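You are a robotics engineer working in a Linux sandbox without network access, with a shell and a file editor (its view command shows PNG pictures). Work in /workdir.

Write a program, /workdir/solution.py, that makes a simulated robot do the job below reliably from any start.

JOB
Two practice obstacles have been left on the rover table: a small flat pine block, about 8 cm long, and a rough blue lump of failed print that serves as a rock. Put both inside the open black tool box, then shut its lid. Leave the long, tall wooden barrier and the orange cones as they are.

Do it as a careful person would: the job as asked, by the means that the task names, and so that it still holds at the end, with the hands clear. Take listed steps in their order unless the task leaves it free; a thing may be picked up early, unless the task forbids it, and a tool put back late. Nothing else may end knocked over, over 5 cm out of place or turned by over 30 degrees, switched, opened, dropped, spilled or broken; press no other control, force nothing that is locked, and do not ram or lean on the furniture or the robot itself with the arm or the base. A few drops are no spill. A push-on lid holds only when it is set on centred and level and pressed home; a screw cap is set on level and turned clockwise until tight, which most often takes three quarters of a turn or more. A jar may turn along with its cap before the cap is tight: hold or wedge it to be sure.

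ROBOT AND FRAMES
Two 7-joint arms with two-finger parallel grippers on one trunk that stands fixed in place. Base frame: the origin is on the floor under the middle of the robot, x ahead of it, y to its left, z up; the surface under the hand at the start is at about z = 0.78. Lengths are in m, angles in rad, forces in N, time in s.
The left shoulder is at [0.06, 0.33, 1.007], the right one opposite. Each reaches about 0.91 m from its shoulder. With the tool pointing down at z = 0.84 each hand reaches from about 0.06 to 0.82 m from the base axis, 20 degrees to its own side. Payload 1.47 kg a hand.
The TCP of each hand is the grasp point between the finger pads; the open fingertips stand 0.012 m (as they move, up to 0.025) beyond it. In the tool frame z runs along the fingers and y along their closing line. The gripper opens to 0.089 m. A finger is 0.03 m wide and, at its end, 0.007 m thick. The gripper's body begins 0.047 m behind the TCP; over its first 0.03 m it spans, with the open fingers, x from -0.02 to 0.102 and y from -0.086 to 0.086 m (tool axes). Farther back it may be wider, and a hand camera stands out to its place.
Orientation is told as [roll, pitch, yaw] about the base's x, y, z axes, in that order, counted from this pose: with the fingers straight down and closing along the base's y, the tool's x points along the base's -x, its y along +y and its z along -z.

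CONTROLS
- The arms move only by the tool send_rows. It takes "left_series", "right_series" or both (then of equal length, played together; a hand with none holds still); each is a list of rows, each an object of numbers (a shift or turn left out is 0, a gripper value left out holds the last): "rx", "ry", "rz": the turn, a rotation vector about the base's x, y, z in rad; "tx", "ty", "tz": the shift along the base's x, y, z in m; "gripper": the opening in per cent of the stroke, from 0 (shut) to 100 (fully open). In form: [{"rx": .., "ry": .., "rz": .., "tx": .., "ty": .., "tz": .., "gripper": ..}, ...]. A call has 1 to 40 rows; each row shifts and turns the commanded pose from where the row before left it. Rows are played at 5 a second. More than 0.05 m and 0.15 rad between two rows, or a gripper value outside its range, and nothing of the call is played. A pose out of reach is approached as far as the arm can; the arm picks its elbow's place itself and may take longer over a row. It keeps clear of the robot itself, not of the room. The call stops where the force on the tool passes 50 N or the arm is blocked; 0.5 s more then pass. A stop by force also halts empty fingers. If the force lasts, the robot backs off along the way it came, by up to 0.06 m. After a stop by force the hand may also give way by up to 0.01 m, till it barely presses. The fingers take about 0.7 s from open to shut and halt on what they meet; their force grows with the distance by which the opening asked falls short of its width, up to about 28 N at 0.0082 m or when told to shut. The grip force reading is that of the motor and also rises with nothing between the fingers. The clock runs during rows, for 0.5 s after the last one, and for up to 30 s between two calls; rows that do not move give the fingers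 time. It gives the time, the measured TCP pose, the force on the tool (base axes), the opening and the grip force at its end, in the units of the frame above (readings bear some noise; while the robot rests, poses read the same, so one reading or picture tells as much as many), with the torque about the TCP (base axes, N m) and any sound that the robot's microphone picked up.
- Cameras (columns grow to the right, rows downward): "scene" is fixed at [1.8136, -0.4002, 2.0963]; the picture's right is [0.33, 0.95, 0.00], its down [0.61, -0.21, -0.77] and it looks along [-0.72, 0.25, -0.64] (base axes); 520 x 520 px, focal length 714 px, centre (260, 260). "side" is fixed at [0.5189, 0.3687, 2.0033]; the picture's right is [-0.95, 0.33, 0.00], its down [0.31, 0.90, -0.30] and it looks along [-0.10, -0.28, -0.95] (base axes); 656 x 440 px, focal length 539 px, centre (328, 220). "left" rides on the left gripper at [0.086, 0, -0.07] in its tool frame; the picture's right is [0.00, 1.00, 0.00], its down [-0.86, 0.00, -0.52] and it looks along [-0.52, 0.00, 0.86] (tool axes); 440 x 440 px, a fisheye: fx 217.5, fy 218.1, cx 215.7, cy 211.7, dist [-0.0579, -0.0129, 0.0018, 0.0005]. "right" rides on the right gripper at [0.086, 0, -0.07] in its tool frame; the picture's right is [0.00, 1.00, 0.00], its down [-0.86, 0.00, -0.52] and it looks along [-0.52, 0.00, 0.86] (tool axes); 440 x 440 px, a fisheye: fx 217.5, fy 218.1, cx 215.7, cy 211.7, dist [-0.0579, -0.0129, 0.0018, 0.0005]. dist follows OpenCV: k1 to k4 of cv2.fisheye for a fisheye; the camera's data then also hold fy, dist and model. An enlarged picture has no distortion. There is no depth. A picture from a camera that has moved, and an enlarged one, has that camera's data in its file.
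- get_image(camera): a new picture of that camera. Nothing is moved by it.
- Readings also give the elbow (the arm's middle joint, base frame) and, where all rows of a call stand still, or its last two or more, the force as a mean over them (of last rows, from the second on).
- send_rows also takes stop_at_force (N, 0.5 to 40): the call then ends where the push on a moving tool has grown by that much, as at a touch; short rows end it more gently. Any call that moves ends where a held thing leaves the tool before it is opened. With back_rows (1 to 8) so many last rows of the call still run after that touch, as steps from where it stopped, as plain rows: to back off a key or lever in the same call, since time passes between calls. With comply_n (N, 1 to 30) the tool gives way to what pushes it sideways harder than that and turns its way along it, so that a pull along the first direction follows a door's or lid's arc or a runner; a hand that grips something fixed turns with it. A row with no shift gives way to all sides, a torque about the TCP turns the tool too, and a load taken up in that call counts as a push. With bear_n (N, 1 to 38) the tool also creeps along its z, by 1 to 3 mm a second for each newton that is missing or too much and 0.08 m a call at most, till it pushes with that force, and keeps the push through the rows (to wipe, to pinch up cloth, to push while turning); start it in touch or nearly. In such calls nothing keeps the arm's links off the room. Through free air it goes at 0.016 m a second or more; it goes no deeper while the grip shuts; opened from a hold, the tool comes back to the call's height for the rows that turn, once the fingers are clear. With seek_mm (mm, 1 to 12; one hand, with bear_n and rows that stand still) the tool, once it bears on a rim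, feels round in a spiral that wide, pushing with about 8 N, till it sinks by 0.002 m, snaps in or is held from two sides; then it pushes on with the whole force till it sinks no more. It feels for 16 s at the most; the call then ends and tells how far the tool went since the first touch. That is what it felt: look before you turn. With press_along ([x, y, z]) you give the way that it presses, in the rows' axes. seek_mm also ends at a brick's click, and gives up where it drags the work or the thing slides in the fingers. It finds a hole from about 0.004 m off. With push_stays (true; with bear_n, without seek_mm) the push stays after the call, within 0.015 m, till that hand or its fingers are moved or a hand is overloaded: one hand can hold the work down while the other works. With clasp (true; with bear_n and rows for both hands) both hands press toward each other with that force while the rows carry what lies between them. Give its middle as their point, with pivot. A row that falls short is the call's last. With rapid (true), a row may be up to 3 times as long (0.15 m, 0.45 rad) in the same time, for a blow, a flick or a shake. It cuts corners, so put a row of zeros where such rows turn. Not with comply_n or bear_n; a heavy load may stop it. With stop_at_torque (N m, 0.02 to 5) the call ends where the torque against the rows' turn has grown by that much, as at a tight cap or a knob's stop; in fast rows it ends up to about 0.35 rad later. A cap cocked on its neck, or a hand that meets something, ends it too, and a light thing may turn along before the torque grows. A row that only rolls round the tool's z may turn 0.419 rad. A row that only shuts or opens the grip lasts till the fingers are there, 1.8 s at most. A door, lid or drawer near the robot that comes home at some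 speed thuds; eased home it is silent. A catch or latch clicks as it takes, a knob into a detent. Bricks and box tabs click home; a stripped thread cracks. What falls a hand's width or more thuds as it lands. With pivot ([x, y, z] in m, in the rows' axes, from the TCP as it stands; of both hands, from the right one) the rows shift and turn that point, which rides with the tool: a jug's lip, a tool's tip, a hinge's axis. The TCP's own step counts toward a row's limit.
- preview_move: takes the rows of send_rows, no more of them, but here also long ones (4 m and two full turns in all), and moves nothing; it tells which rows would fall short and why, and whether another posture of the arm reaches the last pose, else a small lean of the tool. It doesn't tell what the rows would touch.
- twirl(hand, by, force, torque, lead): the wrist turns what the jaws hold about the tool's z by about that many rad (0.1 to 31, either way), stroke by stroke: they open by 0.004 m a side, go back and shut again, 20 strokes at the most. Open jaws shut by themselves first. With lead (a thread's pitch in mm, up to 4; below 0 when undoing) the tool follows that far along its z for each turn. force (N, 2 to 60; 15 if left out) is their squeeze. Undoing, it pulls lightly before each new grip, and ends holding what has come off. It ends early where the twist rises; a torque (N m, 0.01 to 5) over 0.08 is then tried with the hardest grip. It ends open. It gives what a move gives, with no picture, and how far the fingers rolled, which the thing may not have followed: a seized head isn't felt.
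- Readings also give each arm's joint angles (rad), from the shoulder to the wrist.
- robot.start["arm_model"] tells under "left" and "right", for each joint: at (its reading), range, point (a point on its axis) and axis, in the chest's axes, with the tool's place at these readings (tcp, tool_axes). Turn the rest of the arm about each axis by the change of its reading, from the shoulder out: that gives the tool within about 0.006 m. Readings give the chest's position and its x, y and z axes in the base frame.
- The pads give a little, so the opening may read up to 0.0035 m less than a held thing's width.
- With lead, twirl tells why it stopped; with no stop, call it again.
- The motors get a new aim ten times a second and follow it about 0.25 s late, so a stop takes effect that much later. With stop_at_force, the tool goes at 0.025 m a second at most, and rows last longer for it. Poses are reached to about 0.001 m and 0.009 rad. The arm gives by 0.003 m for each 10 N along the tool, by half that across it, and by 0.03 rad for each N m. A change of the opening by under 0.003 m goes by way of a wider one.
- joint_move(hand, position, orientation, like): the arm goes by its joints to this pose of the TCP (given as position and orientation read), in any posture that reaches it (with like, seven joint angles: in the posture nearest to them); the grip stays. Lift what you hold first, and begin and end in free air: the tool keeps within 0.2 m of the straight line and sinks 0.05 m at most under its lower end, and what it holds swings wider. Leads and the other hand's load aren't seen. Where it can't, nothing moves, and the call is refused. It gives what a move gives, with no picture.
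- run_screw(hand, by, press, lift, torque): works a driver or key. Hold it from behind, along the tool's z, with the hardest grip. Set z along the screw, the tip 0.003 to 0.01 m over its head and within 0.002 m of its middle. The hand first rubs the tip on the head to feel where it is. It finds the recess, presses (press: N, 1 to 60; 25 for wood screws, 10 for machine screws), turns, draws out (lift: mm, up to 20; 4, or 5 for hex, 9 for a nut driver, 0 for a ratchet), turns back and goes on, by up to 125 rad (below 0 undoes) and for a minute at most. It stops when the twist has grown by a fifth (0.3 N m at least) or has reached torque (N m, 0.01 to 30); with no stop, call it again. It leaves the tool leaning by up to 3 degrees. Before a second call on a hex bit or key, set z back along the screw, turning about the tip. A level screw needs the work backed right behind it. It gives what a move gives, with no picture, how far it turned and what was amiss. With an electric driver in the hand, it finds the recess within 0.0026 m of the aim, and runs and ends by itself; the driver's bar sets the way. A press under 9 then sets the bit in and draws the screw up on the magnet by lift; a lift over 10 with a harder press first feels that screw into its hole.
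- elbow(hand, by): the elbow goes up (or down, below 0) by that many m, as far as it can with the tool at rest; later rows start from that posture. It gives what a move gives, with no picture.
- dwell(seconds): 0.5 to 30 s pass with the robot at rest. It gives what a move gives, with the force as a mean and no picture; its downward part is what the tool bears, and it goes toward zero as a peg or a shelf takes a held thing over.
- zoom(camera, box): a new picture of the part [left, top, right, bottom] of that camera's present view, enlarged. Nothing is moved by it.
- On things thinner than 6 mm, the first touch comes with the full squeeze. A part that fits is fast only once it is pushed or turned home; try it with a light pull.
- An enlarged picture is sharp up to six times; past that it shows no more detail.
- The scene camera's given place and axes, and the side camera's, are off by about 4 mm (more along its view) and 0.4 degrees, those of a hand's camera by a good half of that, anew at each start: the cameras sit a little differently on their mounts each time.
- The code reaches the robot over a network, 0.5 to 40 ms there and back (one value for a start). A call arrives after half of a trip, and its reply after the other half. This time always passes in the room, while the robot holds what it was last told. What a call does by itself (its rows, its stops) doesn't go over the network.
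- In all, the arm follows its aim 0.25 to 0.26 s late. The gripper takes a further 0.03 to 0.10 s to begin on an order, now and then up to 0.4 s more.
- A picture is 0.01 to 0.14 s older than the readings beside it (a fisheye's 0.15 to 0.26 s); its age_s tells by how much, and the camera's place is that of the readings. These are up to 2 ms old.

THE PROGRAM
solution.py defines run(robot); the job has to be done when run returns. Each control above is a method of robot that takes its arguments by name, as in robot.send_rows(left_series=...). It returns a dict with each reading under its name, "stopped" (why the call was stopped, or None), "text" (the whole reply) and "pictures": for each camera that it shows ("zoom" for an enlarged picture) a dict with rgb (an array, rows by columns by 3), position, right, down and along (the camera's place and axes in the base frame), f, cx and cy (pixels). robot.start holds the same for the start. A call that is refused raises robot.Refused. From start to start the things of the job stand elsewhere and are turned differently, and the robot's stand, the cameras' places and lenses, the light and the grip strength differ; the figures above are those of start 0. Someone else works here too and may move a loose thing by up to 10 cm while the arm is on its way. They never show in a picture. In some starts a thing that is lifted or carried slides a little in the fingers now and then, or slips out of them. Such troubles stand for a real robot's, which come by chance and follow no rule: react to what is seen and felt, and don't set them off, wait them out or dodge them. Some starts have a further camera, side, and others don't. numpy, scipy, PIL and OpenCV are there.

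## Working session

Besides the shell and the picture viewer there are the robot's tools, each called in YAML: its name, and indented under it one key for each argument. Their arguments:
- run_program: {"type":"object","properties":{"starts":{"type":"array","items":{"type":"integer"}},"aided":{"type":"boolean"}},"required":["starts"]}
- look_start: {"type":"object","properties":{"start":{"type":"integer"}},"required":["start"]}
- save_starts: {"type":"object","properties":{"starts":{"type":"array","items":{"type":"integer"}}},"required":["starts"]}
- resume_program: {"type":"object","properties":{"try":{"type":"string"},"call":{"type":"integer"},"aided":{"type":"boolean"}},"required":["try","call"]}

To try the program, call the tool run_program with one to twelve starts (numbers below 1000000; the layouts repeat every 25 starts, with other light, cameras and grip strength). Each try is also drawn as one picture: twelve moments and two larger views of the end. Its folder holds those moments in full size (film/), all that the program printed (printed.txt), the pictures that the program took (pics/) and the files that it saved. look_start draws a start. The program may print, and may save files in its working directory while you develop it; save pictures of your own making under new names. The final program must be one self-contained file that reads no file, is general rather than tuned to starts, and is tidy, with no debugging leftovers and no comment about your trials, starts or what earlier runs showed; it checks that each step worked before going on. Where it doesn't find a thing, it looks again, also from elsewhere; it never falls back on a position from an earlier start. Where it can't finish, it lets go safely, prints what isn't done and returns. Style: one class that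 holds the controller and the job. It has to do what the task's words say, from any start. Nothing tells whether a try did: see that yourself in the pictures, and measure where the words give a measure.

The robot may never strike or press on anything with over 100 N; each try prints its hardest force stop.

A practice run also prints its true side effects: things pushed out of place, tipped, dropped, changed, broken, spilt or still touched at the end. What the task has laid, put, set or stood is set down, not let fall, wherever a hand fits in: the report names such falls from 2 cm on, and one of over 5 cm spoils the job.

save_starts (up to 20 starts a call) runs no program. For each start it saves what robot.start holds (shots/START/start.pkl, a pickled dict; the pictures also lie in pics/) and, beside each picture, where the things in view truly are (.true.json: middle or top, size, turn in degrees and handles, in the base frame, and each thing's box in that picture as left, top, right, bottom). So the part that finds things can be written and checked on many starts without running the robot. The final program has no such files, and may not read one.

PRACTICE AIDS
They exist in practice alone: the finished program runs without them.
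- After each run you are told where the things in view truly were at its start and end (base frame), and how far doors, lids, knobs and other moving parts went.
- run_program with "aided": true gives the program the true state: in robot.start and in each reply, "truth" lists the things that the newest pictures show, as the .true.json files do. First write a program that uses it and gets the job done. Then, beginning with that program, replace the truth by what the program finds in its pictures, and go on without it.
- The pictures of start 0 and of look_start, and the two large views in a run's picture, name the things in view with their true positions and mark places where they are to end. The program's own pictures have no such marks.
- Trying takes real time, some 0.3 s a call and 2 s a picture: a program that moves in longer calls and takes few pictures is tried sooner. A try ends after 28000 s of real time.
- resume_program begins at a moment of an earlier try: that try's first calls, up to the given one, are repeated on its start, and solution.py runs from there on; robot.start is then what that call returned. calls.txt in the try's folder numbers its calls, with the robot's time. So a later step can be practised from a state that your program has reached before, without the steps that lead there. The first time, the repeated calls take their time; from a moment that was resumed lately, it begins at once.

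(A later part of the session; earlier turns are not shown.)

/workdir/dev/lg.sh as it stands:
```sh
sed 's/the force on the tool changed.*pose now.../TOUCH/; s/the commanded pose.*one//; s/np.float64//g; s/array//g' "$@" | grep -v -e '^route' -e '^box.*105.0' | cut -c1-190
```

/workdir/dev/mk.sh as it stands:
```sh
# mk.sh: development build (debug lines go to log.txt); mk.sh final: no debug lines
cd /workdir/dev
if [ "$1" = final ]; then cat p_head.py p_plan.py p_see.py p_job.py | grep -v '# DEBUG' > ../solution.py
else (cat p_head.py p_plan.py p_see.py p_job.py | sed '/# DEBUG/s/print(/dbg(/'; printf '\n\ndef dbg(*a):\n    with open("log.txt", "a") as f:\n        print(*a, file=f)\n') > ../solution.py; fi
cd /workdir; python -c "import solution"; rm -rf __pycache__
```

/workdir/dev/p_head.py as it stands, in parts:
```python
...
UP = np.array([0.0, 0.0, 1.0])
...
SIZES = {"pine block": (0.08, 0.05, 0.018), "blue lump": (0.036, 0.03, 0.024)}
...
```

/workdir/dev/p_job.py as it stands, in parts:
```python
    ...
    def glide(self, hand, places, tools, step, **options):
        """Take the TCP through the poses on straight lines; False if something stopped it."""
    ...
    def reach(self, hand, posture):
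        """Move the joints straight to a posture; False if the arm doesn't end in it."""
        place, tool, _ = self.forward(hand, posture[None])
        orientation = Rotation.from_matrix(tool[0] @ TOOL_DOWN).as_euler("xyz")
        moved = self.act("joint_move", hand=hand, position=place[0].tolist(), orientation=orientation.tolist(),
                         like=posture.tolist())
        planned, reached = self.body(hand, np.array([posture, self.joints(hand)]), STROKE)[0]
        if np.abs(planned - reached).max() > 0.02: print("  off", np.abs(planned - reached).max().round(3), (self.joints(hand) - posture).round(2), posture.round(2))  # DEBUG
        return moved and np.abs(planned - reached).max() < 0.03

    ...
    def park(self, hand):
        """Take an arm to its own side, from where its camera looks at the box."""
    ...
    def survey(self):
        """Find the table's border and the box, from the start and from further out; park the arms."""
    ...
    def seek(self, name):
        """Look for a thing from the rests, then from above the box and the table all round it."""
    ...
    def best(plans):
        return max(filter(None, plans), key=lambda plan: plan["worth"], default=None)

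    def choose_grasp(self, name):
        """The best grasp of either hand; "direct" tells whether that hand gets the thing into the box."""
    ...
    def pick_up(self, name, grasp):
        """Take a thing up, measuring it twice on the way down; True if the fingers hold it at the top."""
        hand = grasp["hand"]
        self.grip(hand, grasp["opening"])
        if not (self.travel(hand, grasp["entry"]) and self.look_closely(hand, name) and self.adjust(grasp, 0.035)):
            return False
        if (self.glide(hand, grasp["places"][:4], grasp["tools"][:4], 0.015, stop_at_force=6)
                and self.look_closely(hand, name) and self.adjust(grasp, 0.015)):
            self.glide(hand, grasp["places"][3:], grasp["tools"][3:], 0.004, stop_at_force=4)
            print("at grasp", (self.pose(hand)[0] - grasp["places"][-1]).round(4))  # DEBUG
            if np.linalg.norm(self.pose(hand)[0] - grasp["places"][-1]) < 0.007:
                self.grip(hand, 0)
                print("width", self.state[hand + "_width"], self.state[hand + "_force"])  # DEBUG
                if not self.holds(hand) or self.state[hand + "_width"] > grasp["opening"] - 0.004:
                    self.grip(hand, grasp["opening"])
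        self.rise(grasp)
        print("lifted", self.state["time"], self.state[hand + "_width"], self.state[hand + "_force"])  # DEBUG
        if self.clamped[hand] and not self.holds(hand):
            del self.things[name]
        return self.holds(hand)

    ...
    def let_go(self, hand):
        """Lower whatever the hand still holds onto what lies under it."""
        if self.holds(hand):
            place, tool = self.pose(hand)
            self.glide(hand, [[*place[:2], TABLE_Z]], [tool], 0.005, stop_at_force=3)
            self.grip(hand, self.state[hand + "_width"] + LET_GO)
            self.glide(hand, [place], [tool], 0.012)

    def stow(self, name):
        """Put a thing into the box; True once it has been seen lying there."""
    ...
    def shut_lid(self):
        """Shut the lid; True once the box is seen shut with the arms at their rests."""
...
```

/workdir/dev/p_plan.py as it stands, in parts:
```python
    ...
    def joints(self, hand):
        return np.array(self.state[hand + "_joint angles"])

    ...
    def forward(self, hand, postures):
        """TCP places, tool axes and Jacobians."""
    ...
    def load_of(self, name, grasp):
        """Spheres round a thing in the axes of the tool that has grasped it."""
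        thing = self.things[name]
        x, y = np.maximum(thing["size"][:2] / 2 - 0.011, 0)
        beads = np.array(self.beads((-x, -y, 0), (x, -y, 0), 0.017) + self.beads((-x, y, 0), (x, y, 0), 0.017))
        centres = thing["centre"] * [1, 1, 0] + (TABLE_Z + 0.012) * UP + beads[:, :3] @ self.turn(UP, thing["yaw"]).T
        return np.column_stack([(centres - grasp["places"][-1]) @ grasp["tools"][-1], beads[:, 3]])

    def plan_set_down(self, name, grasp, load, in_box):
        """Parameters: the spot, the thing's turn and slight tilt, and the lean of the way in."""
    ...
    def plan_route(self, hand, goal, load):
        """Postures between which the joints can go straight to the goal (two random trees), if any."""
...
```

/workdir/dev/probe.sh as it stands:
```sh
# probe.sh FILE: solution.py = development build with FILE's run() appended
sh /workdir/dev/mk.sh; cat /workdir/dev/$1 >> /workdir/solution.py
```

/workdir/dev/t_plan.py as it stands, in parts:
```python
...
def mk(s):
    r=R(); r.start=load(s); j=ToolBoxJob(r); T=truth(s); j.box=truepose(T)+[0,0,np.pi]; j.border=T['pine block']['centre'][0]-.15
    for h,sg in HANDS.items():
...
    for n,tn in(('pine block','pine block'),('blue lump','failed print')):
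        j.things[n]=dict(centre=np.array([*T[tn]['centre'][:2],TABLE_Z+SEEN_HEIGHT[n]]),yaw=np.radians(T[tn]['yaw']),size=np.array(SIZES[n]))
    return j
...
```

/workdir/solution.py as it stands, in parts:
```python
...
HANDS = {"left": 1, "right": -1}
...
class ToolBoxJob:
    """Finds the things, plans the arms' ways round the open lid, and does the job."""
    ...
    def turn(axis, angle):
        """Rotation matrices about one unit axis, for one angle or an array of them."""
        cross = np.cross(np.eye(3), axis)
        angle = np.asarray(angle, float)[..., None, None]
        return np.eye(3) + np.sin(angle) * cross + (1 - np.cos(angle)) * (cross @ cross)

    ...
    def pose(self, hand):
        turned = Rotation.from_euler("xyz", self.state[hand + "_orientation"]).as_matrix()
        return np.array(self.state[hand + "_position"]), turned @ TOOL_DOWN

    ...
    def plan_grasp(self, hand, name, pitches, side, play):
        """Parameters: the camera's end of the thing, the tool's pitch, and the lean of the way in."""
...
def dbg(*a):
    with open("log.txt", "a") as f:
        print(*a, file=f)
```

View /workdir/runs/017_start31/film.png

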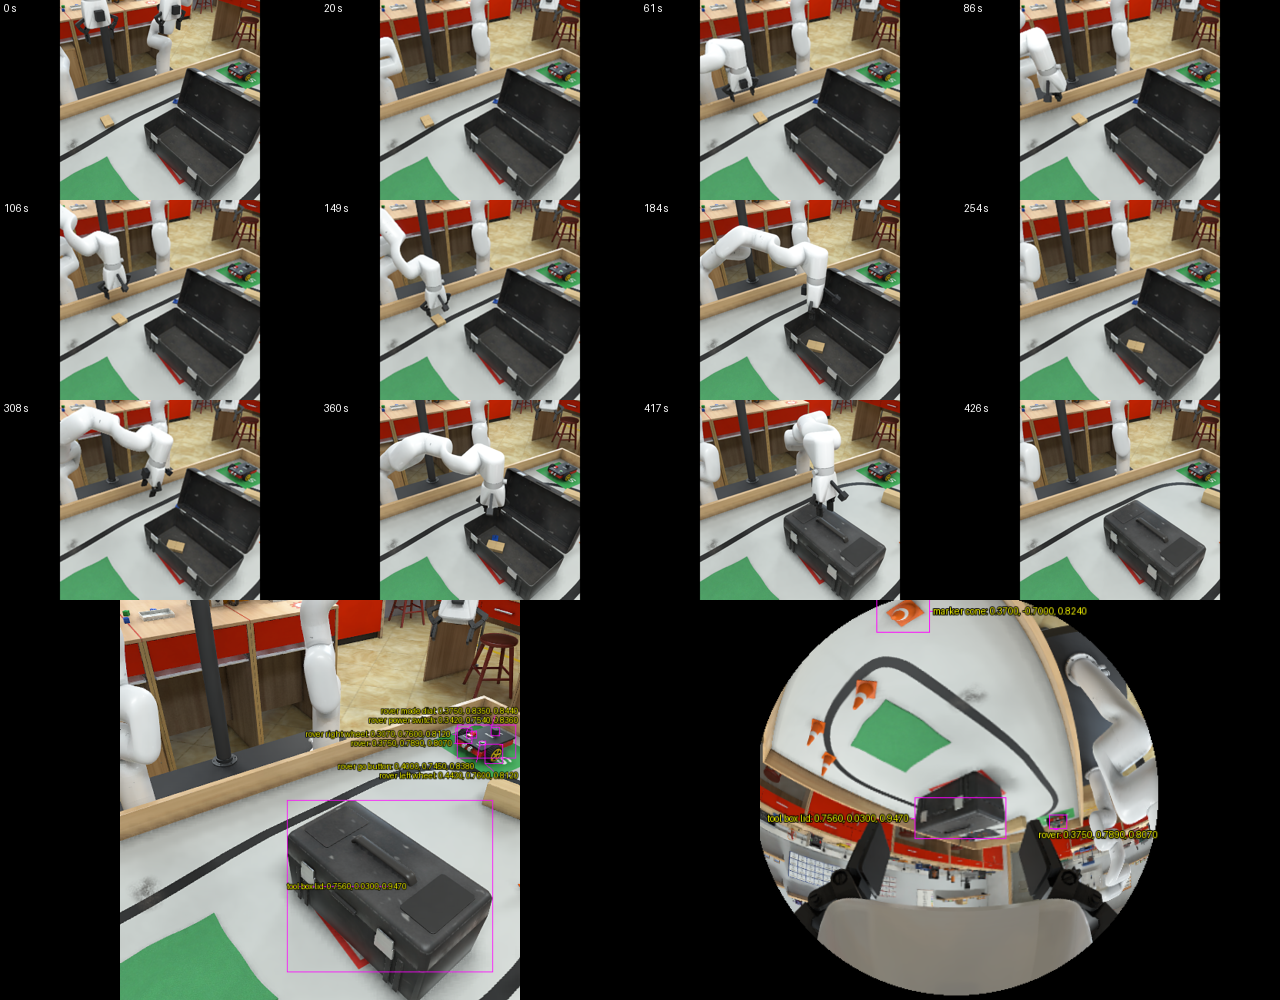

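```bash
cd /workdir/dev; python - <<'E'
s=open('p_job.py').read()
s=s.replace("return moved and np.abs(planned - reached).max() < 0.03","return moved and np.abs(planned - reached).max() < 0.045")
s=s.replace("""            self.glide(hand, grasp["places"][3:], grasp["tools"][3:], 0.004, stop_at_force=4)
""","""            untouched = self.glide(hand, grasp["places"][3:], grasp["tools"][3:], 0.004, stop_at_force=4)
""")
s=s.replace("""grasp["places"][-1]) < 0.007:""","""grasp["places"][-1]) < (0.012 if untouched else 0.004):""")
open('p_job.py','w').write(s)
E
cat > pr3.py <<'E'


def truth_of(j, name):
    n = {"blue lump": "failed print"}.get(name, name)
    for cam in j.cameras:
        for t in j.robot.get_image(camera=cam).get("truth", []):
            if t["name"] == n:
                return {k: v for k, v in t.items() if k not in ("box",)}


def tip_over(j, name, side):
    """Probe: turn a thing by a quarter about the closing line and leave it on the table."""
    for _ in range(4):
        if name not in j.things and not j.seek(name):
            dbg("PROBE NOT FOUND", truth_of(j, name)); return False
        g = j.best(j.plan_grasp(h, name, p, side, 0.04) for h in HANDS for p in ((-0.7, -0.6), (0.6, 0.7)))
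        if g and all(j.park(h) for h in HANDS if h != g["hand"]) and j.pick_up(name, g): break
    else:
        dbg("PROBE NO GRASP"); return False
    hand = g["hand"]
    place, tool = j.pose(hand)
    j.glide(hand, [place], [tool @ j.turn([0, 1, 0], 1.45 * np.sign(g["params"][1]) * -1)], 0.02)
    dbg("PROBE turned", g["params"].round(2), j.pose(hand)[1][:, 2].round(2))
    j.let_go(hand); j.things.pop(name, None); j.park(hand)
    found = j.seek(name)
    dbg("PROBE tipped", j.state["time"], found, j.things.get(name), truth_of(j, name))
    return True


def run(robot):
    j = ToolBoxJob(robot)
    j.survey()
    for side in (1, 1, 0):
        if not tip_over(j, "blue lump", side): break
    print(j.stow("blue lump"))
E
sh probe.sh pr3.py; grep -c . ../solution.py
```

```text
946
```

run_program:
  starts: [25,42]
  aided: true

```text
start 25: the program ran to its end; ended at 239 s after 149 calls; force stops 0; side effects: scrap tipped; picture: runs/018_start25/film.png
truly, at the start (base frame, m): pine block middle [0.39, -0.2, 0.789], turned 180.0 degrees; tool box top [0.709, 0.054, 0.784], turned 132.0 degrees; failed print middle [0.342, 0.334, 0.792], turned 178.0 degrees; tool box lid middle [0.578, -0.062, 0.997], turned to 105.0 degrees (shut 0.0, open 105.0)
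truly, at the end (base frame, m): pine block middle [0.39, -0.2, 0.789], turned 180.0 degrees; tool box top [0.709, 0.054, 0.784], turned 132.0 degrees; failed print middle [0.658, 0.093, 0.796], turned -79.0 degrees; tool box lid middle [0.578, -0.062, 0.997], turned to 105.0 degrees (shut 0.0, open 105.0); rover power switch middle [0.392, 0.754, 0.836], turned to -12.0 degrees (shut -12.0, open 12.0); rover go button middle [0.45, 0.745, 0.838], slid to -0.0 (shut 0.0, open 0.003); marker cone middle [0.42, -0.7, 0.824], turned -95.0 degrees; rover right wheel middle [0.357, 0.76, 0.812], turned to 0.0 degrees (shut 0.0, open 360.0); rover mode dial middle [0.425, 0.835, 0.844], turned to 0.0 degrees (shut 0.0, open 60.0); rover middle [0.425, 0.789, 0.807], turned 0.0 degrees
truly, parts that move: tool box lid turns from 0 (shut) to 105 (open) degrees: 105 at the start, 105 to 105 on the way, 105 at the end; rover power switch turns from -12 (shut) to 12 (open) degrees: -12 at the start, -12 to -12 on the way, -12 at the end; rover go button slides from 0 (shut) to 3 (open) mm: -0 at the start, -0 to -0 on the way, -0 at the end; rover right wheel turns from 0 (shut) to 360 (open) degrees: 0 at the start, 0 to 0 on the way, 0 at the end; rover mode dial turns from 0 (shut) to 60 (open) degrees: 0 at the start, 0 to 0 on the way, 0 at the end; rover left wheel turns from 0 (shut) to 360 (open) degrees: 0 at the start, 0 to 0 on the way, 0 at the end
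True

start 42: the program ran to its end; ended at 248 s after 142 calls; force stops 0; side effects: none; picture: runs/018_start42/film.png
truly, at the start (base frame, m): pine block middle [0.34, -0.2, 0.789], turned -180.0 degrees; tool box top [0.642, 0.097, 0.784], turned -15.0 degrees; failed print middle [0.406, 0.337, 0.792], turned -81.0 degrees; tool box lid middle [0.688, 0.266, 0.997], turned to 105.0 degrees (shut 0.0, open 105.0)
truly, at the end (base frame, m): pine block middle [0.34, -0.2, 0.789], turned -180.0 degrees; tool box top [0.642, 0.097, 0.784], turned -15.0 degrees; failed print middle [0.561, 0.122, 0.796], turned 15.0 degrees; tool box lid middle [0.688, 0.266, 0.997], turned to 105.0 degrees (shut 0.0, open 105.0); rover power switch middle [0.342, 0.754, 0.836], turned to -12.0 degrees (shut -12.0, open 12.0); rover go button middle [0.4, 0.745, 0.838], slid to -0.0 (shut 0.0, open 0.003); marker cone middle [0.37, -0.7, 0.824], turned -95.0 degrees; rover right wheel middle [0.307, 0.76, 0.812], turned to 0.0 degrees (shut 0.0, open 360.0); rover mode dial middle [0.375, 0.835, 0.844], turned to 0.0 degrees (shut 0.0, open 60.0); rover middle [0.375, 0.789, 0.807], turned 0.0 degrees; rover left wheel middle [0.443, 0.76, 0.812], turned to 0.0 degrees (shut 0.0, open 360.0)
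truly, parts that move: tool box lid turns from 0 (shut) to 105 (open) degrees: 105 at the start, 105 to 105 on the way, 105 at the end; rover go button slides from 0 (shut) to 3 (open) mm: -0 at the start, -0 to -0 on the way, -0 at the end; rover power switch turns from -12 (shut) to 12 (open) degrees: -12 at the start, -12 to -12 on the way, -12 at the end; rover right wheel turns from 0 (shut) to 360 (open) degrees: 0 at the start, 0 to 0 on the way, 0 at the end; rover mode dial turns from 0 (shut) to 60 (open) degrees: 0 at the start, 0 to 0 on the way, 0 at the end; rover left wheel turns from 0 (shut) to 360 (open) degrees: 0 at the start, 0 to 0 on the way, 0 at the end
True
```

```bash
cd /workdir; ls runs/016_start12 runs/018_start25; for s in 25 42; do echo "== $s"; sh dev/lg.sh runs/018_start$s/log.txt | grep -v -e '^[0-9]' -e adjust | cut -c1-190;  grep PROBE.tipped runs/018_start$s/log.txt; done
```

```text
runs/016_start12:
calls.txt
film
film.png
log.txt
pics
printed.txt
solution.py

runs/018_start25:
calls.txt
film
film.png
log.txt
pics
printed.txt
solution.py
== 25
find pine block [('right', [1.101, 0.772], 0.64), ('right', [1.035, 0.808], 0.48), ('right', [0.392, -0.206], 0.08), ('left', [0.389, -0.201], 0.07), ('right', [0.394, -0.202], 0.04), ('left
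find blue lump [('right', [0.344, 0.332], 0.18), ('left', [0.34, 0.333], 0.15), ('right', [0.346, 0.334], 0.2), ('left', [0.34, 0.333], 0.12), ('scene', [0.349, 0.332], 0.07), ('right', [0.3
close blue lump [([0.341, 0.3345], 0, [0.037, 0.03])]
close blue lump [([0.3375, 0.334], 0, [0.044, 0.03])]
at grasp [ 0.0005 -0.0002 -0.0005]
width 0.0299 [0.5, 0.6, -0.1]
lifted 60.0 0.0299 [-0.2, -0.1, -0.7]
PROBE turned [ 0.69 -0.6   0.    0.  ] [ 0.75  0.   -0.66]
  ! 70.9 send_rows stopped in row 36 (left hand): TOUCHNone 0.0299 0.0888
find blue lump [('scene', [0.467, 0.324], 0.03), ('right', [0.476, 0.372], 0.32), ('left', [0.466, 0.32], 0.13), ('side', [0.461, 0.322], 0.03)]
PROBE tipped 82.7 True {'centre': ([0.4655, 0.3195, 0.783 ]), 'yaw': (-1.5707963267948966), 'size': ([0.036, 0.03 , 0.024])} {'name': 'failed print', 'centre': [0.461, 0.331, 0.792], 'size':
close blue lump [([0.4614, 0.3155], -86, [0.042, 0.039])]
close blue lump []
lifted 104.7 0.0701 [0.4, 0.1, 0.1]
find blue lump [('scene', [0.467, 0.324], 0.03), ('right', [0.476, 0.372], 0.32), ('left', [0.466, 0.32], 0.13), ('side', [0.461, 0.322], 0.03)]
close blue lump [([0.4629, 0.3243], 9, [0.039, 0.031])]
close blue lump [([0.4442, 0.3288], 7, [0.048, 0.033])]
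close blue lump []
lifted 151.4 0.0699 [0.5, -0.3, -0.1]
find blue lump [('scene', [0.467, 0.324], 0.03), ('right', [0.476, 0.372], 0.32), ('left', [0.467, 0.32], 0.14), ('side', [0.461, 0.322], 0.03)]
close blue lump [([0.4605, 0.3132], -84, [0.044, 0.039])]
PROBE NO GRASP
blue lump left grasp 0.044 [-0.98  0.   -0.    0.  ] 0.027
blue lump right grasp 0.012 [ 0.8  -0.21 -0.14  0.06] None
close blue lump [([0.4625, 0.3282], 7, [0.039, 0.032])]
blue lump left grasp 0.044 [-0.91  0.   -0.    0.  ] 0.028
close blue lump [([0.4581, 0.3316], 6, [0.039, 0.033])]
close blue lump [([0.4533, 0.3298], 8, [0.044, 0.035])]
at grasp [ 0.0008 -0.0013  0.0006]
width 0.03 [-0.4, -0.7, -0.8]
lifted 203.9 0.03 [-0.5, 0.4, -0.7]
set ((0.027), ([-0.07, -0.01,  2.6 ,  0.06,  0.06, -0.12, -0.01]))
  ! 222.2 send_rows stopped in row 15 (left hand): TOUCHNone 0.03 0.0888
at floor [-0.0018 -0.0004 -0.0004] [-0.5, 0.0, 0.9] 0.03
close blue lump [([0.656, 0.0938], -79, [0.042, 0.037])]
PROBE tipped 82.7 True {'centre': array([0.4655, 0.3195, 0.783 ]), 'yaw': np.float64(-1.5707963267948966), 'size': array([0.036, 0.03 , 0.024])} {'name': 'failed print', 'centre': [0.461, 0.331, 0.792], 'size': [0.036, 0.03, 0.024], 'yaw': 6.0, 'tilt': 163, 'foot_top_z': [0.774, 0.81]}
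== 42
find pine block [('right', [0.343, -0.2], 0.1), ('left', [0.346, -0.196], 0.06), ('right', [0.623, 0.677], 0.59), ('right', [0.343, -0.196], 0.1), ('left', [0.344, -0.196], 0.03), ('scene', 
find blue lump [('right', [0.409, 0.346], 0.15), ('left', [0.412, 0.339], 0.08), ('right', [0.407, 0.35], 0.21), ('left', [0.41, 0.34], 0.02), ('scene', [0.394, 0.338], 0.09), ('left', [0.41
close blue lump [([0.4074, 0.3316], -81, [0.041, 0.03])]
close blue lump [([0.4094, 0.3249], -79, [0.056, 0.032])]
at grasp [ 0.     -0.0004 -0.0005]
width 0.0299 [0.6, -0.2, 0.4]
lifted 58.0 0.0299 [0.0, 0.0, 0.3]
PROBE turned [-0.09 -0.6  -0.    0.  ] [-0.14  0.74 -0.66]
  ! 69.6 send_rows stopped in row 36 (left hand): TOUCHNone 0.0299 0.0887
find blue lump [('scene', [0.369, 0.459], 0.13), ('right', [0.392, 0.493], 0.36), ('left', [0.396, 0.43], 0.12), ('side', [0.383, 0.446], 0.1)]
PROBE tipped 81.6 True {'centre': ([0.39605   , 0.43035013, 0.783     ]), 'yaw': (-1.2490457207486465), 'size': ([0.036, 0.03 , 0.024])} {'name': 'failed print', 'centre': [0.388, 0.441, 0.7
close blue lump [([0.3943, 0.4228], -74, [0.043, 0.034])]
close blue lump [([0.3953, 0.4163], -74, [0.057, 0.039])]
at grasp [-0.     -0.0005 -0.0003]
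width 0.0301 [0.1, -0.1, -0.3]
lifted 111.7 0.0301 [-0.1, 0.3, -0.6]
PROBE turned [-0.68 -0.6   0.    0.  ] [-0.21  0.72 -0.66]
  ! 122.8 send_rows stopped in row 37 (left hand): TOUCHNone 0.0301 0.0887
find blue lump [('scene', [0.311, 0.615], 0.6), ('left', [0.338, 0.594], 0.13), ('side', [0.332, 0.604], 0.36)]
PROBE tipped 133.7 True {'centre': ([0.338, 0.594, 0.783]), 'yaw': (-1.5707963267948966), 'size': ([0.036, 0.03 , 0.024])} {'name': 'failed print', 'centre': [0.336, 0.597, 0.791], 'size': [
close blue lump [([0.3342, 0.599], 78, [0.039, 0.022])]
close blue lump [([0.3337, 0.5993], 79, [0.041, 0.026])]
at grasp [-0.     -0.0004 -0.0005]
width 0.0361 [0.4, -0.2, -0.5]
lifted 163.8 0.0361 [-0.6, 0.3, -0.8]
PROBE turned [-0.35  0.6   0.    0.  ] [ 0.74 -0.15 -0.66]
  ! 174.9 send_rows stopped in row 37 (left hand): TOUCHNone 0.0361 0.0887
find blue lump [('left', [0.475, 0.572], 0.1), ('side', [0.47, 0.57], 0.07)]
PROBE tipped 185.1 True {'centre': ([0.4745, 0.5715, 0.783 ]), 'yaw': (-1.5707963267948966), 'size': ([0.036, 0.03 , 0.024])} {'name': 'failed print', 'centre': [0.47, 0.572, 0.792], 'size':
blue lump left grasp 0.044 [-0.64 -0.   -0.    0.  ] 0.028
close blue lump [([0.4716, 0.571], -86, [0.035, 0.03])]
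close blue lump [([0.4712, 0.57], -86, [0.039, 0.031])]
at grasp [ 0.     -0.0007 -0.0003]
width 0.0303 [-0.2, 1.5, -0.1]
lifted 209.4 0.0301 [-0.5, -0.2, -0.7]
set ((0.027), ([ 0.09, -0.  ,  0.51, -0.01,  0.03, -0.05, -0.05]))
  ! 231.3 send_rows stopped in row 16 (left hand): TOUCHNone 0.0301 0.0887
at floor [ 0.0001 -0.0011 -0.0002] [0.4, 0.1, -0.1] 0.0301
close blue lump [([0.5587, 0.121], 14, [0.038, 0.034])]
PROBE tipped 81.6 True {'centre': array([0.39605   , 0.43035013, 0.783     ]), 'yaw': np.float64(-1.2490457207486465), 'size': array([0.036, 0.03 , 0.024])} {'name': 'failed print', 'centre': [0.388, 0.441, 0.792], 'size': [0.036, 0.03, 0.024], 'yaw': 106.0, 'tilt': 175, 'foot_top_z': [0.778, 0.806]}
PROBE tipped 133.7 True {'centre': array([0.338, 0.594, 0.783]), 'yaw': np.float64(-1.5707963267948966), 'size': array([0.036, 0.03 , 0.024])} {'name': 'failed print', 'centre': [0.336, 0.597, 0.791], 'size': [0.036, 0.03, 0.024], 'yaw': 78.0, 'tilt': 114, 'foot_top_z': [0.773, 0.81]}
PROBE tipped 185.1 True {'centre': array([0.4745, 0.5715, 0.783 ]), 'yaw': np.float64(-1.5707963267948966), 'size': array([0.036, 0.03 , 0.024])} {'name': 'failed print', 'centre': [0.47, 0.572, 0.792], 'size': [0.036, 0.03, 0.024], 'yaw': 94.0, 'tilt': 0, 'foot_top_z': [0.78, 0.804]}
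```

```bash
cd /workdir/dev; sed -e '/^def run/,$d' pr3.py > pr4.py; cat >> pr4.py <<'E'
def run(robot):
    j = ToolBoxJob(robot)
    j.survey()
    if j.things["blue lump"]["centre"][0] < 0.37:
        tip_over(j, "blue lump", 1)
    else:
        tip_over(j, "pine block", 1)
    j.things = {}
    print([j.stow(n) for n in SIZES])
    print([truth_of(j, n) for n in SIZES])
    print(j.shut_lid())
E
sh probe.sh pr4.py
```

```text
(no output)
```

run_program:
  starts: [25,42]
  aided: true

```text
start 25: the program ran to its end; ended at 288 s after 210 calls; force stops 0; side effects: scrap tipped; picture: runs/019_start25/film.png
truly, at the start (base frame, m): pine block middle [0.39, -0.2, 0.789], turned 180.0 degrees; tool box top [0.709, 0.054, 0.784], turned 132.0 degrees; failed print middle [0.342, 0.334, 0.792], turned 178.0 degrees; tool box lid middle [0.578, -0.062, 0.997], turned to 105.0 degrees (shut 0.0, open 105.0)
truly, at the end (base frame, m): tool box lid middle [0.712, 0.055, 0.947], turned to -0.0 degrees (shut 0.0, open 105.0); rover power switch middle [0.392, 0.754, 0.836], turned to -12.0 degrees (shut -12.0, open 12.0); rover go button middle [0.45, 0.745, 0.838], slid to -0.0 (shut 0.0, open 0.003); marker cone middle [0.42, -0.7, 0.824], turned -95.0 degrees; rover right wheel middle [0.357, 0.76, 0.812], turned to 0.0 degrees (shut 0.0, open 360.0); rover mode dial middle [0.425, 0.835, 0.844], turned to 0.0 degrees (shut 0.0, open 60.0); rover middle [0.425, 0.789, 0.807], turned 0.0 degrees
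truly, parts that move: tool box lid turns from 0 (shut) to 105 (open) degrees: 105 at the start, -0 to 105 on the way, -0 at the end; rover power switch turns from -12 (shut) to 12 (open) degrees: -12 at the start, -12 to -12 on the way, -12 at the end; rover go button slides from 0 (shut) to 3 (open) mm: -0 at the start, -0 to -0 on the way, -0 at the end; rover right wheel turns from 0 (shut) to 360 (open) degrees: 0 at the start, 0 to 0 on the way, 0 at the end; rover mode dial turns from 0 (shut) to 60 (open) degrees: 0 at the start, 0 to 0 on the way, 0 at the end; rover left wheel turns from 0 (shut) to 360 (open) degrees: 0 at the start, 0 to 0 on the way, 0 at the end
[True, True]
[{'name': 'pine block', 'centre': [0.675, 0.082, 0.793], 'size': [0.08, 0.05, 0.018], 'yaw': 96.0, 'tilt': 0, 'foot_top_z': [0.784, 0.802]}, {'name': 'failed print', 'centre': [0.73, 0.015, 0.796], 'size': [0.036, 0.03, 0.024], 'yaw': -70.0, 'tilt': 163, 'foot_top_z': [0.778, 0.814]}]
True

start 42: the program ran to its end; ended at 493 s after 332 calls; force stops 0; side effects: none; picture: runs/019_start42/film.png
truly, at the start (base frame, m): pine block middle [0.34, -0.2, 0.789], turned -180.0 degrees; tool box top [0.642, 0.097, 0.784], turned -15.0 degrees; failed print middle [0.406, 0.337, 0.792], turned -81.0 degrees; tool box lid middle [0.688, 0.266, 0.997], turned to 105.0 degrees (shut 0.0, open 105.0)
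truly, at the end (base frame, m): pine block middle [0.48, -0.201, 0.82], turned -180.0 degrees; tool box lid middle [0.643, 0.099, 0.947], turned to -0.0 degrees (shut 0.0, open 105.0); rover power switch middle [0.342, 0.754, 0.836], turned to -12.0 degrees (shut -12.0, open 12.0); rover go button middle [0.4, 0.745, 0.838], slid to -0.0 (shut 0.0, open 0.003); marker cone middle [0.37, -0.7, 0.824], turned -95.0 degrees; rover right wheel middle [0.307, 0.76, 0.812], turned to 0.0 degrees (shut 0.0, open 360.0); rover mode dial middle [0.375, 0.835, 0.844], turned to 0.0 degrees (shut 0.0, open 60.0); rover middle [0.375, 0.789, 0.807], turned 0.0 degrees; rover left wheel middle [0.443, 0.76, 0.812], turned to 0.0 degrees (shut 0.0, open 360.0)
truly, parts that move: tool box lid turns from 0 (shut) to 105 (open) degrees: 105 at the start, -0 to 105 on the way, -0 at the end; rover go button slides from 0 (shut) to 3 (open) mm: -0 at the start, -0 to -0 on the way, -0 at the end; rover power switch turns from -12 (shut) to 12 (open) degrees: -12 at the start, -12 to -12 on the way, -12 at the end; rover right wheel turns from 0 (shut) to 360 (open) degrees: 0 at the start, 0 to 0 on the way, 0 at the end; rover mode dial turns from 0 (shut) to 60 (open) degrees: 0 at the start, 0 to 0 on the way, 0 at the end; rover left wheel turns from 0 (shut) to 360 (open) degrees: 0 at the start, 0 to 0 on the way, 0 at the end
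[False, True]
[{'name': 'pine block', 'centre': [0.48, -0.201, 0.82], 'size': [0.08, 0.05, 0.018], 'yaw': -180.0, 'tilt': 90, 'foot_top_z': [0.78, 0.86]}, {'name': 'failed print', 'centre': [0.629, 0.092, 0.796], 'size': [0.036, 0.03, 0.024], 'yaw': -167.0, 'tilt': 0, 'foot_top_z': [0.784, 0.808]}]
True
```

```bash
cd /workdir; ls runs/018_start42/pics | tr '\n' ' ' | head -c 2500; echo; cat runs/018_start42/pics/$(ls runs/018_start42/pics | grep json | head -1) | head -c 900; echo; grep -n get_image runs/018_start42/calls.txt | awk '{printf "%s:%s ", $2, $1}' | head -c 1500
```

```text
000_left.json 000_left.png 000_right.json 000_right.png 000_scene.json 000_scene.png 000_side.json 000_side.png 003_scene.json 003_scene.png 004_right.json 004_right.png 005_left.json 005_left.png 006_side.json 006_side.png 028_scene.json 028_scene.png 029_right.json 029_right.png 030_left.json 030_left.png 031_side.json 031_side.png 036_left.json 036_left.png 040_left.json 040_left.png 059_scene.json 059_scene.png 060_right.json 060_right.png 061_left.json 061_left.png 062_side.json 062_side.png 063_scene.json 063_scene.png 069_left.json 069_left.png 073_left.json 073_left.png 090_scene.json 090_scene.png 091_right.json 091_right.png 092_left.json 092_left.png 093_side.json 093_side.png 094_scene.json 094_scene.png 101_left.json 101_left.png 105_left.json 105_left.png 121_scene.json 121_scene.png 122_right.json 122_right.png 123_left.json 123_left.png 124_side.json 124_side.png 125_scene.json 125_scene.png 130_left.json 130_left.png 134_left.json 134_left.png 146_scene.json 146_scene.png 147_right.json 147_right.png 148_left.json 148_left.png 149_side.json 149_side.png 156_scene.json 156_scene.png 157_right.json 157_right.png 158_left.json 158_left.png 159_side.json 159_side.png 161_left.json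 161_left.png 
{"position": [0.1892, 0.1652, 1.3578], "right": [0.0021, 1.0, 0.002], "down": [0.8553, -0.0029, 0.5183], "along": [0.5183, 0.0006, -0.8553], "f": 217.5, "cx": 215.7, "cy": 211.7, "fy": 218.1, "dist": [-0.0579, -0.0129, 0.0018, 0.0005], "model": "fisheye", "age_s": 0.206}
3.2:3:3 3.2:4:4 3.2:5:5 3.2:6:6 26.2:24:24 26.3:25:25 26.3:26:26 26.3:27:27 38.7:31:31 46.8:34:34 81.6:48:48 81.6:49:49 81.6:50:50 81.6:51:51 82.9:52:52 93.6:57:57 101.2:60:60 133.7:73:73 133.8:74:74 133.8:75:75 133.8:76:76 134.9:77:77 144.8:83:83 152.8:86:86 185.1:99:99 185.1:100:100 185.1:101:101 185.1:102:102 186.3:103:103 194.2:108:108 200.6:111:111 219.4:122:122 219.4:123:123 219.4:124:124 219.5:125:125 237.1:131:131 237.1:132:132 237.1:133:133 237.1:134:134 238.8:136:136 
```

```bash
cd /workdir; cat > dev/t_crop.py <<'E'
import sys, cv2, numpy as np
def crop(path, R=45):
    im = cv2.imread(path); b,g,r = [im[...,i].astype(float) for i in range(3)]
    m = ((b-r > 0.22*(b+r+30)) & (b>1.15*g)).astype(np.uint8)
    n,l,st,c = cv2.connectedComponentsWithStats(m)
    k = 1+np.argmax(st[1:,4]) if n>1 else 0
    x,y = c[k].astype(int); im = cv2.copyMakeBorder(im,R,R,R,R,cv2.BORDER_CONSTANT)
    out = cv2.resize(im[y:y+2*R, x:x+2*R], (300,300), interpolation=cv2.INTER_CUBIC)
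    cv2.putText(out, path.split('/')[-3][-7:]+' '+path.split('/')[-1], (3,14), 0, 0.45, (0,0,255)); return out
ims=[crop(p) for p in sys.argv[2:]]
while len(ims)%4: ims.append(np.zeros_like(ims[0]))
cv2.imwrite(sys.argv[1], np.vstack([np.hstack(ims[i:i+4]) for i in range(0,len(ims),4)]))
E
P=runs/018_start42/pics; python dev/t_crop.py view/tipped.png $P/036_left.png $P/040_left.png $P/069_left.png $P/073_left.png $P/101_left.png $P/105_left.png $P/130_left.png $P/134_left.png; ls runs/018_start25/pics | grep png | tr '\n' ' '
```

```text
000_left.png 000_right.png 000_scene.png 000_side.png 003_scene.png 004_right.png 005_left.png 006_side.png 029_scene.png 030_right.png 031_left.png 032_side.png 039_left.png 043_left.png 062_scene.png 063_right.png 064_left.png 065_side.png 066_scene.png 071_left.png 075_left.png 081_scene.png 082_right.png 083_left.png 084_side.png 097_left.png 107_left.png 111_left.png 119_scene.png 120_right.png 121_left.png 122_side.png 127_left.png 133_left.png 141_left.png 144_left.png 154_scene.png 155_right.png 156_left.png 157_side.png 164_scene.png 165_right.png 166_left.png 167_side.png 169_left.png 
```

View /workdir/view/tipped.png

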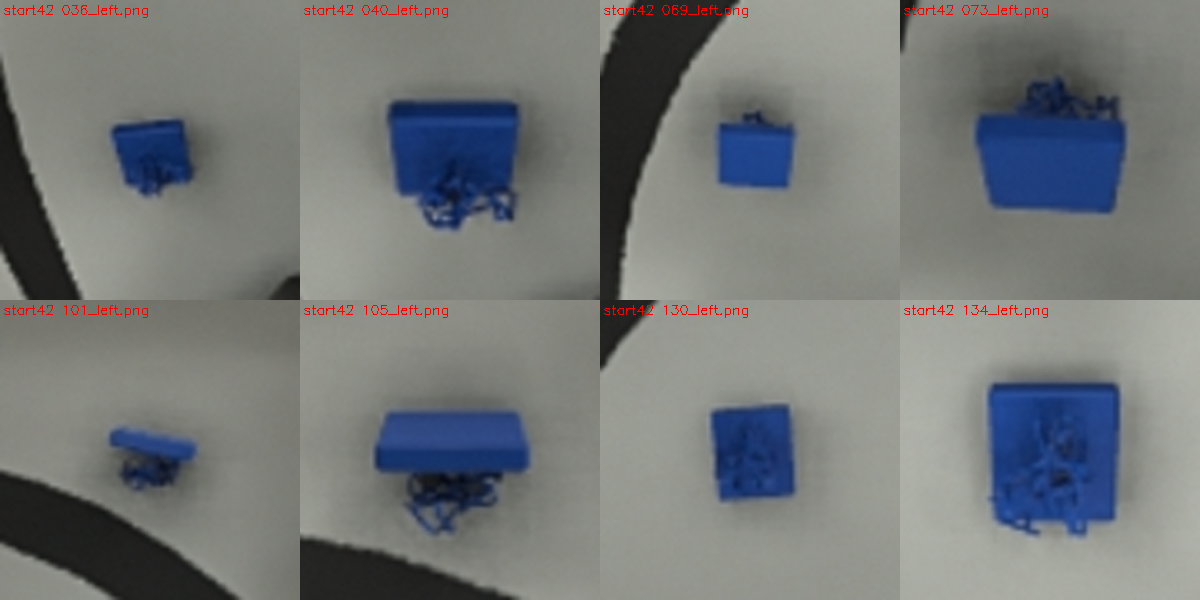

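```bash
cd /workdir; for d in runs/00[1-8]_* runs/017_*; do f=$d/log.txt; [ -f $f ] || f=$d/printed.txt; if grep -q 'held thing left\|thud' $f; then echo "== $d"; sh dev/lg.sh $f | grep -e '^width' -e 'left the' -e thud -e '^lifted' | cut -c1-110; fi; done; cat dev/t_plan.py
```

```text
== runs/007_start14
lifted 48.5 0.0801 [-0.3, -0.4, -0.5]
width 0.0497 [0.6, 0.0, -0.4]
lifted 76.8 0.0497 [-0.1, 0.8, -0.6]
  ! 81.1 joint_move stopped (right hand): the held thing left the tool;  thud 0.0887 0.0001
== runs/008_start11
width 0.0498 [0.6, 0.3, -1.0]
  ! 60.0 send_rows stopped in row 17 (left hand): the held thing left the tool;  thud 0.0002 0.0886
lifted 60.0 0.0002 [-0.3, 0.1, 0.2]
width 0.0499 [0.0, -0.3, -0.3]
lifted 104.3 0.0499 [0.6, 0.0, -0.4]
lifted 172.3 0.0763 [-0.5, 0.1, 0.0]
width 0.0365 [0.8, -1.2, 0.2]
lifted 235.0 0.0365 [-0.6, -0.1, 0.1]
== runs/008_start14
width 0.0499 [-0.3, -0.7, -0.3]
lifted 53.8 0.0499 [0.5, -0.3, -0.9]
width 0.036 [0.5, 0.5, 0.8]
lifted 139.2 0.036 [0.5, 1.3, 0.3]
  ! 147.4 joint_move stopped (right hand): the held thing left the tool;  thud 0.0887 0.0
width 0.0303 [1.1, -0.7, -0.2]
lifted 213.8 0.0302 [1.0, 0.3, -0.1]
== runs/008_start19
width 0.05 [0.5, -0.4, 0.3]
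  ! 53.9 send_rows stopped in row 17 (left hand): the held thing left the tool;  thud 0.0 0.089
lifted 54.8 0.0 [0.5, 0.4, 0.7]
width 0.0498 [-1.0, 0.0, 0.5]
lifted 99.4 0.0498 [0.1, 0.0, -0.5]
width 0.0299 [0.0, 0.2, -0.6]
lifted 164.5 0.0299 [0.6, 0.3, -0.4]
== runs/008_start8
width 0.05 [-0.2, 0.8, 0.2]
  ! 55.0 send_rows stopped in row 12 (left hand): the held thing left the tool;  0.0 0.089
lifted 56.9 0.0 [-0.3, -0.2, -0.7]
width 0.0501 [0.3, 0.3, -0.2]
  ! 100.5 send_rows stopped in row 17 (left hand): the held thing left the tool;  thud 0.0 0.089
lifted 100.5 0.0 [0.2, -0.3, 0.2]
width 0.0501 [-0.8, -0.4, -1.0]
  ! 144.1 send_rows stopped in row 9 (left hand): the held thing left the tool;  0.0 0.089
lifted 146.6 0.0 [-0.4, 0.8, -0.4]
width 0.0499 [0.5, -0.5, -1.2]
lifted 189.1 0.0499 [-1.2, 0.3, -1.0]
  ! 197.2 joint_move stopped (left hand): the held thing left the tool;  thud 0.0001 0.089
width 0.0501 [-0.9, 0.0, 0.5]
lifted 233.4 0.0501 [0.1, 0.4, -1.3]
width 0.0299 [-0.5, 0.0, 0.3]
lifted 316.6 0.0299 [0.0, 0.7, -0.5]
== runs/017_start30
width 0.0504 [-0.2, 0.4, -0.6]
  ! 61.4 send_rows stopped in row 11 (right hand): the held thing left the tool;  0.0888 0.0
lifted 63.5 0.0 [0.0, -0.9, 1.3]
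width 0.0168 [0.0, 0.2, 14.3]
lifted 110.9 0.0003 [-0.4, -0.2, 1.0]
width 0.05 [0.0, -0.2, 0.2]
lifted 154.4 0.05 [-0.7, 0.9, -0.9]
width 0.0301 [-0.1, -0.2, -0.3]
lifted 254.5 0.0301 [0.1, 1.1, 0.2]
== runs/017_start31
lifted 55.7 0.0886 [-0.1, -0.9, 0.7]
width 0.0501 [0.7, 0.4, 0.0]
  ! 82.9 send_rows stopped in row 10 (right hand): the held thing left the tool;  0.089 0.0001
lifted 85.0 0.0001 [-0.3, -0.2, 0.7]
width 0.0506 [-0.2, -0.4, -0.9]
  ! 120.8 send_rows stopped in row 14 (right hand): the held thing left the tool;  0.089 0.0001
lifted 122.3 0.0001 [-0.2, -0.8, 1.1]
width 0.0501 [0.7, 0.2, -0.7]
lifted 159.3 0.0501 [-0.5, 0.4, -0.2]
width 0.0297 [-0.3, 0.3, 0.5]
  ! 223.5 send_rows stopped in row 16 (left hand): the held thing left the tool;  thud 0.0 0.0887
lifted 224.4 0.0 [0.0, -0.4, 0.2]
width 0.0301 [-0.3, -0.5, -0.9]
lifted 277.5 0.0301 [0.3, -0.5, -1.1]
  ! 279.9 joint_move  thud 0.0888 0.0292
  ! 281.1 joint_move stopped (right hand): the held thing left the tool;  0.0888 0.0002
width 0.0301 [0.5, 0.0, 0.7]
lifted 328.3 0.0301 [-0.4, 0.5, 0.1]
import sys,time; from common import *; from calib import truepose
exec(''.join(l for f in('head','plan','see','job') for l in open(f'p_{f}.py') if 'DEBUG' not in l))
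class R: pass
def mk(s):
    r=R(); r.start=load(s); j=ToolBoxJob(r); T=truth(s); j.box=truepose(T)+[0,0,np.pi]; j.border=T['pine block']['centre'][0]-.15
    for h,sg in HANDS.items():
        q,e=j.inverse(h,np.array([[-1,-.4,0,1.8,0,1.8,1.]]),np.array([[.33,.58*sg,1.2]]),(j.turn(UP,-sg*.95)@j.turn([0,1,0],-.55)@TOOL_DOWN)[None],30)
        j.state[h+'_joint angles']=q[0]; j.state[h+'_position']=[.33,.58*sg,1.2]
    for n,tn in(('pine block','pine block'),('blue lump','failed print')):
        j.things[n]=dict(centre=np.array([*T[tn]['centre'][:2],TABLE_Z+SEEN_HEIGHT[n]]),yaw=np.radians(T[tn]['yaw']),size=np.array(SIZES[n]))
    return j
np.set_printoptions(precision=2,suppress=True,linewidth=200)
f=lambda p,sl=slice(0,0):'    none' if p is None else f"{p['room']*1000:4.0f}/{p['worth']*1000:3.0f}{p['params'][sl] if sl.stop else ''}"
if __name__=='__main__':
  for s in map(int,sys.argv[1:]):
    j=mk(s); t=time.time(); o=f'{s:2}'
    if s%10==0: print(j.joints('left'),j.joints('right'),load(s)['left_position'])
    for n in SIZES:
        g=j.choose_grasp(n); ld=j.load_of(n,g); p=j.plan_set_down(n,g,ld,g['direct']); h=g['hand']; rest=j.joints(h)
        j.state[h+'_width']=g['opening']; r1=j.plan_route(h,g['entry'],()); j.state[h+'_joint angles']=g['entry']; j.state[h+'_width']=g['width']; r2=j.plan_route(h,p['entry'],ld)
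        j.state[h+'_joint angles']=p['entry']; r3=j.plan_route(h,rest,()); j.state[h+'_joint angles']=rest
        al=p['tools'][-1]@(ld[len(ld)//2-1,:3]-ld[0,:3]); j.things[n].update(centre=p['places'][-1]+p['tools'][-1]@ld[:,:3].mean(0),yaw=np.arctan2(al[1],al[0]))
        o+=f" | {n[:4]} {h[0]} {'D' if g['direct'] else 'R'} g {f(g,slice(1,2)):16} s {f(p,slice(3,5)):22} r{len(r1)}{len(r2)}{len(r3)}"
    l=j.best(map(j.plan_lid,HANDS)); h=l['hand']; j.state[h+'_width']=HANDLE_OPENING
    print(o,f"| lid {h[0]} {f(l,slice(2,5))} r{len(j.plan_route(h,l['entry'],()))}",round(time.time()-t),flush=True)
```

```bash
cd /workdir/dev; cat > t_tilt.py <<'E'
from t_plan import *
for s in map(int,sys.argv[1:]):
    j=mk(s); o=f'{s:2}'
    for n in SIZES:
        g=j.choose_grasp(n); ld=j.load_of(n,g); p=j.plan_set_down(n,g,ld,g['direct']); h=g['hand']; rest=j.joints(h)
        j.state[h+'_joint angles']=g['entry']; j.state[h+'_width']=g['width']; t=time.time(); r=[g['entry']]+j.plan_route(h,p['entry'],ld); t=time.time()-t
        j.state[h+'_joint angles']=rest
        if len(r)<2: o+=' | NO ROUTE'; continue
        Q=np.concatenate([np.linspace(a,b,20) for a,b in zip(r,r[1:])]); P,T,_=j.forward(h,Q)
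        up=T@(g['tools'][-1].T@UP); tilt=np.degrees(np.arccos(up[:,2]))
        legs=sum(len(j.legs(h,a,b)) for a,b in zip(r,r[1:]))
        al=p['tools'][-1]@(ld[len(ld)//2-1,:3]-ld[0,:3]); j.things[n].update(centre=p['places'][-1]+p['tools'][-1]@ld[:,:3].mean(0),yaw=np.arctan2(al[1],al[0]))
        o+=f" | {n[:4]} {h[0]} corners {len(r)-1} legs {legs:2} tilt {tilt.max():3.0f} zmax {P[:,2].max():.2f} len {np.linalg.norm(np.diff(P,axis=0),axis=1).sum():.2f} t {t:.1f}"
    print(o,flush=True)
E
export OMP_NUM_THREADS=1 OPENBLAS_NUM_THREADS=1; (python t_tilt.py 0 1 2 3 4 5 6 7 8 9 > /tmp/a.txt 2>&1 & python t_tilt.py 10 11 12 13 14 15 16 17 18 19 > /tmp/b.txt 2>&1; wait); cat /tmp/a.txt /tmp/b.txt
```

```text
 0 | pine l corners 3 legs  7 tilt  27 zmax 1.28 len 0.81 t 0.3 | blue l corners 2 legs 22 tilt  53 zmax 1.37 len 1.09 t 0.2
/workdir/dev/t_tilt.py:10: RuntimeWarning: invalid value encountered in arccos
  up=T@(g['tools'][-1].T@UP); tilt=np.degrees(np.arccos(up[:,2]))
 1 | pine r corners 1 legs  5 tilt nan zmax 1.23 len 0.74 t 0.1 | blue r corners 3 legs  8 tilt nan zmax 1.46 len 1.21 t 0.4
 2 | pine l corners 3 legs  8 tilt  42 zmax 1.28 len 0.88 t 0.6 | blue l corners 4 legs 16 tilt  42 zmax 1.27 len 0.92 t 0.6
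 3 | pine r corners 4 legs 14 tilt nan zmax 1.42 len 1.15 t 0.2 | blue r corners 4 legs  6 tilt nan zmax 1.24 len 0.72 t 0.1
 4 | pine r corners 1 legs  5 tilt nan zmax 1.23 len 0.70 t 0.1 | blue r corners 4 legs  5 tilt nan zmax 1.22 len 0.72 t 0.2
 5 | pine r corners 2 legs  5 tilt  42 zmax 1.24 len 0.73 t 0.1 | blue r corners 4 legs 10 tilt  35 zmax 1.23 len 0.78 t 0.4
 6 | pine r corners 1 legs  5 tilt nan zmax 1.16 len 0.60 t 0.1 | blue l corners 4 legs  5 tilt  26 zmax 1.17 len 0.52 t 0.1
 7 | pine l corners 4 legs  8 tilt  19 zmax 1.12 len 0.52 t 0.3 | blue l corners 1 legs  6 tilt nan zmax 1.24 len 0.83 t 0.1
 8 | pine l corners 4 legs  8 tilt nan zmax 1.35 len 0.94 t 0.2 | blue l corners 4 legs  7 tilt nan zmax 1.25 len 0.80 t 0.2
 9 | pine l corners 4 legs  5 tilt  27 zmax 1.22 len 0.71 t 0.2 | blue l corners 2 legs 17 tilt  54 zmax 1.28 len 0.82 t 0.1
10 | pine l corners 2 legs  3 tilt   3 zmax 1.01 len 0.38 t 0.1 | blue l corners 1 legs  5 tilt  37 zmax 1.29 len 0.87 t 0.1
11 | pine l corners 2 legs  2 tilt   8 zmax 0.98 len 0.48 t 0.1 | blue l corners 6 legs 16 tilt  54 zmax 1.20 len 0.99 t 0.8
12 | pine r corners 2 legs  4 tilt  12 zmax 1.02 len 0.35 t 0.1 | blue r corners 2 legs 11 tilt  24 zmax 0.98 len 0.56 t 0.3
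13 | pine r corners 3 legs 12 tilt  44 zmax 1.24 len 0.71 t 0.2 | blue r corners 3 legs  6 tilt  19 zmax 1.24 len 0.84 t 0.3
/workdir/dev/t_tilt.py:10: RuntimeWarning: invalid value encountered in arccos
  up=T@(g['tools'][-1].T@UP); tilt=np.degrees(np.arccos(up[:,2]))
14 | pine r corners 3 legs  6 tilt nan zmax 1.31 len 0.92 t 0.2 | blue r corners 5 legs  7 tilt  42 zmax 1.21 len 0.73 t 0.2
15 | pine l corners 2 legs  3 tilt   6 zmax 0.98 len 0.36 t 0.2 | blue l corners 1 legs  6 tilt  42 zmax 1.24 len 0.73 t 0.2
16 | pine l corners 4 legs  6 tilt nan zmax 1.29 len 0.87 t 0.3 | blue l corners 1 legs  6 tilt nan zmax 1.03 len 0.45 t 0.1
17 | pine l corners 1 legs  3 tilt   4 zmax 0.98 len 0.46 t 0.1 | blue l corners 3 legs  8 tilt nan zmax 1.11 len 0.48 t 0.2
18 | pine r corners 2 legs  6 tilt  40 zmax 1.20 len 0.61 t 0.2 | blue r corners 3 legs  8 tilt nan zmax 1.26 len 0.78 t 0.3
19 | pine l corners 3 legs  3 tilt nan zmax 1.06 len 0.38 t 0.1 | blue l corners 1 legs  8 tilt nan zmax 1.00 len 0.26 t 0.2
```

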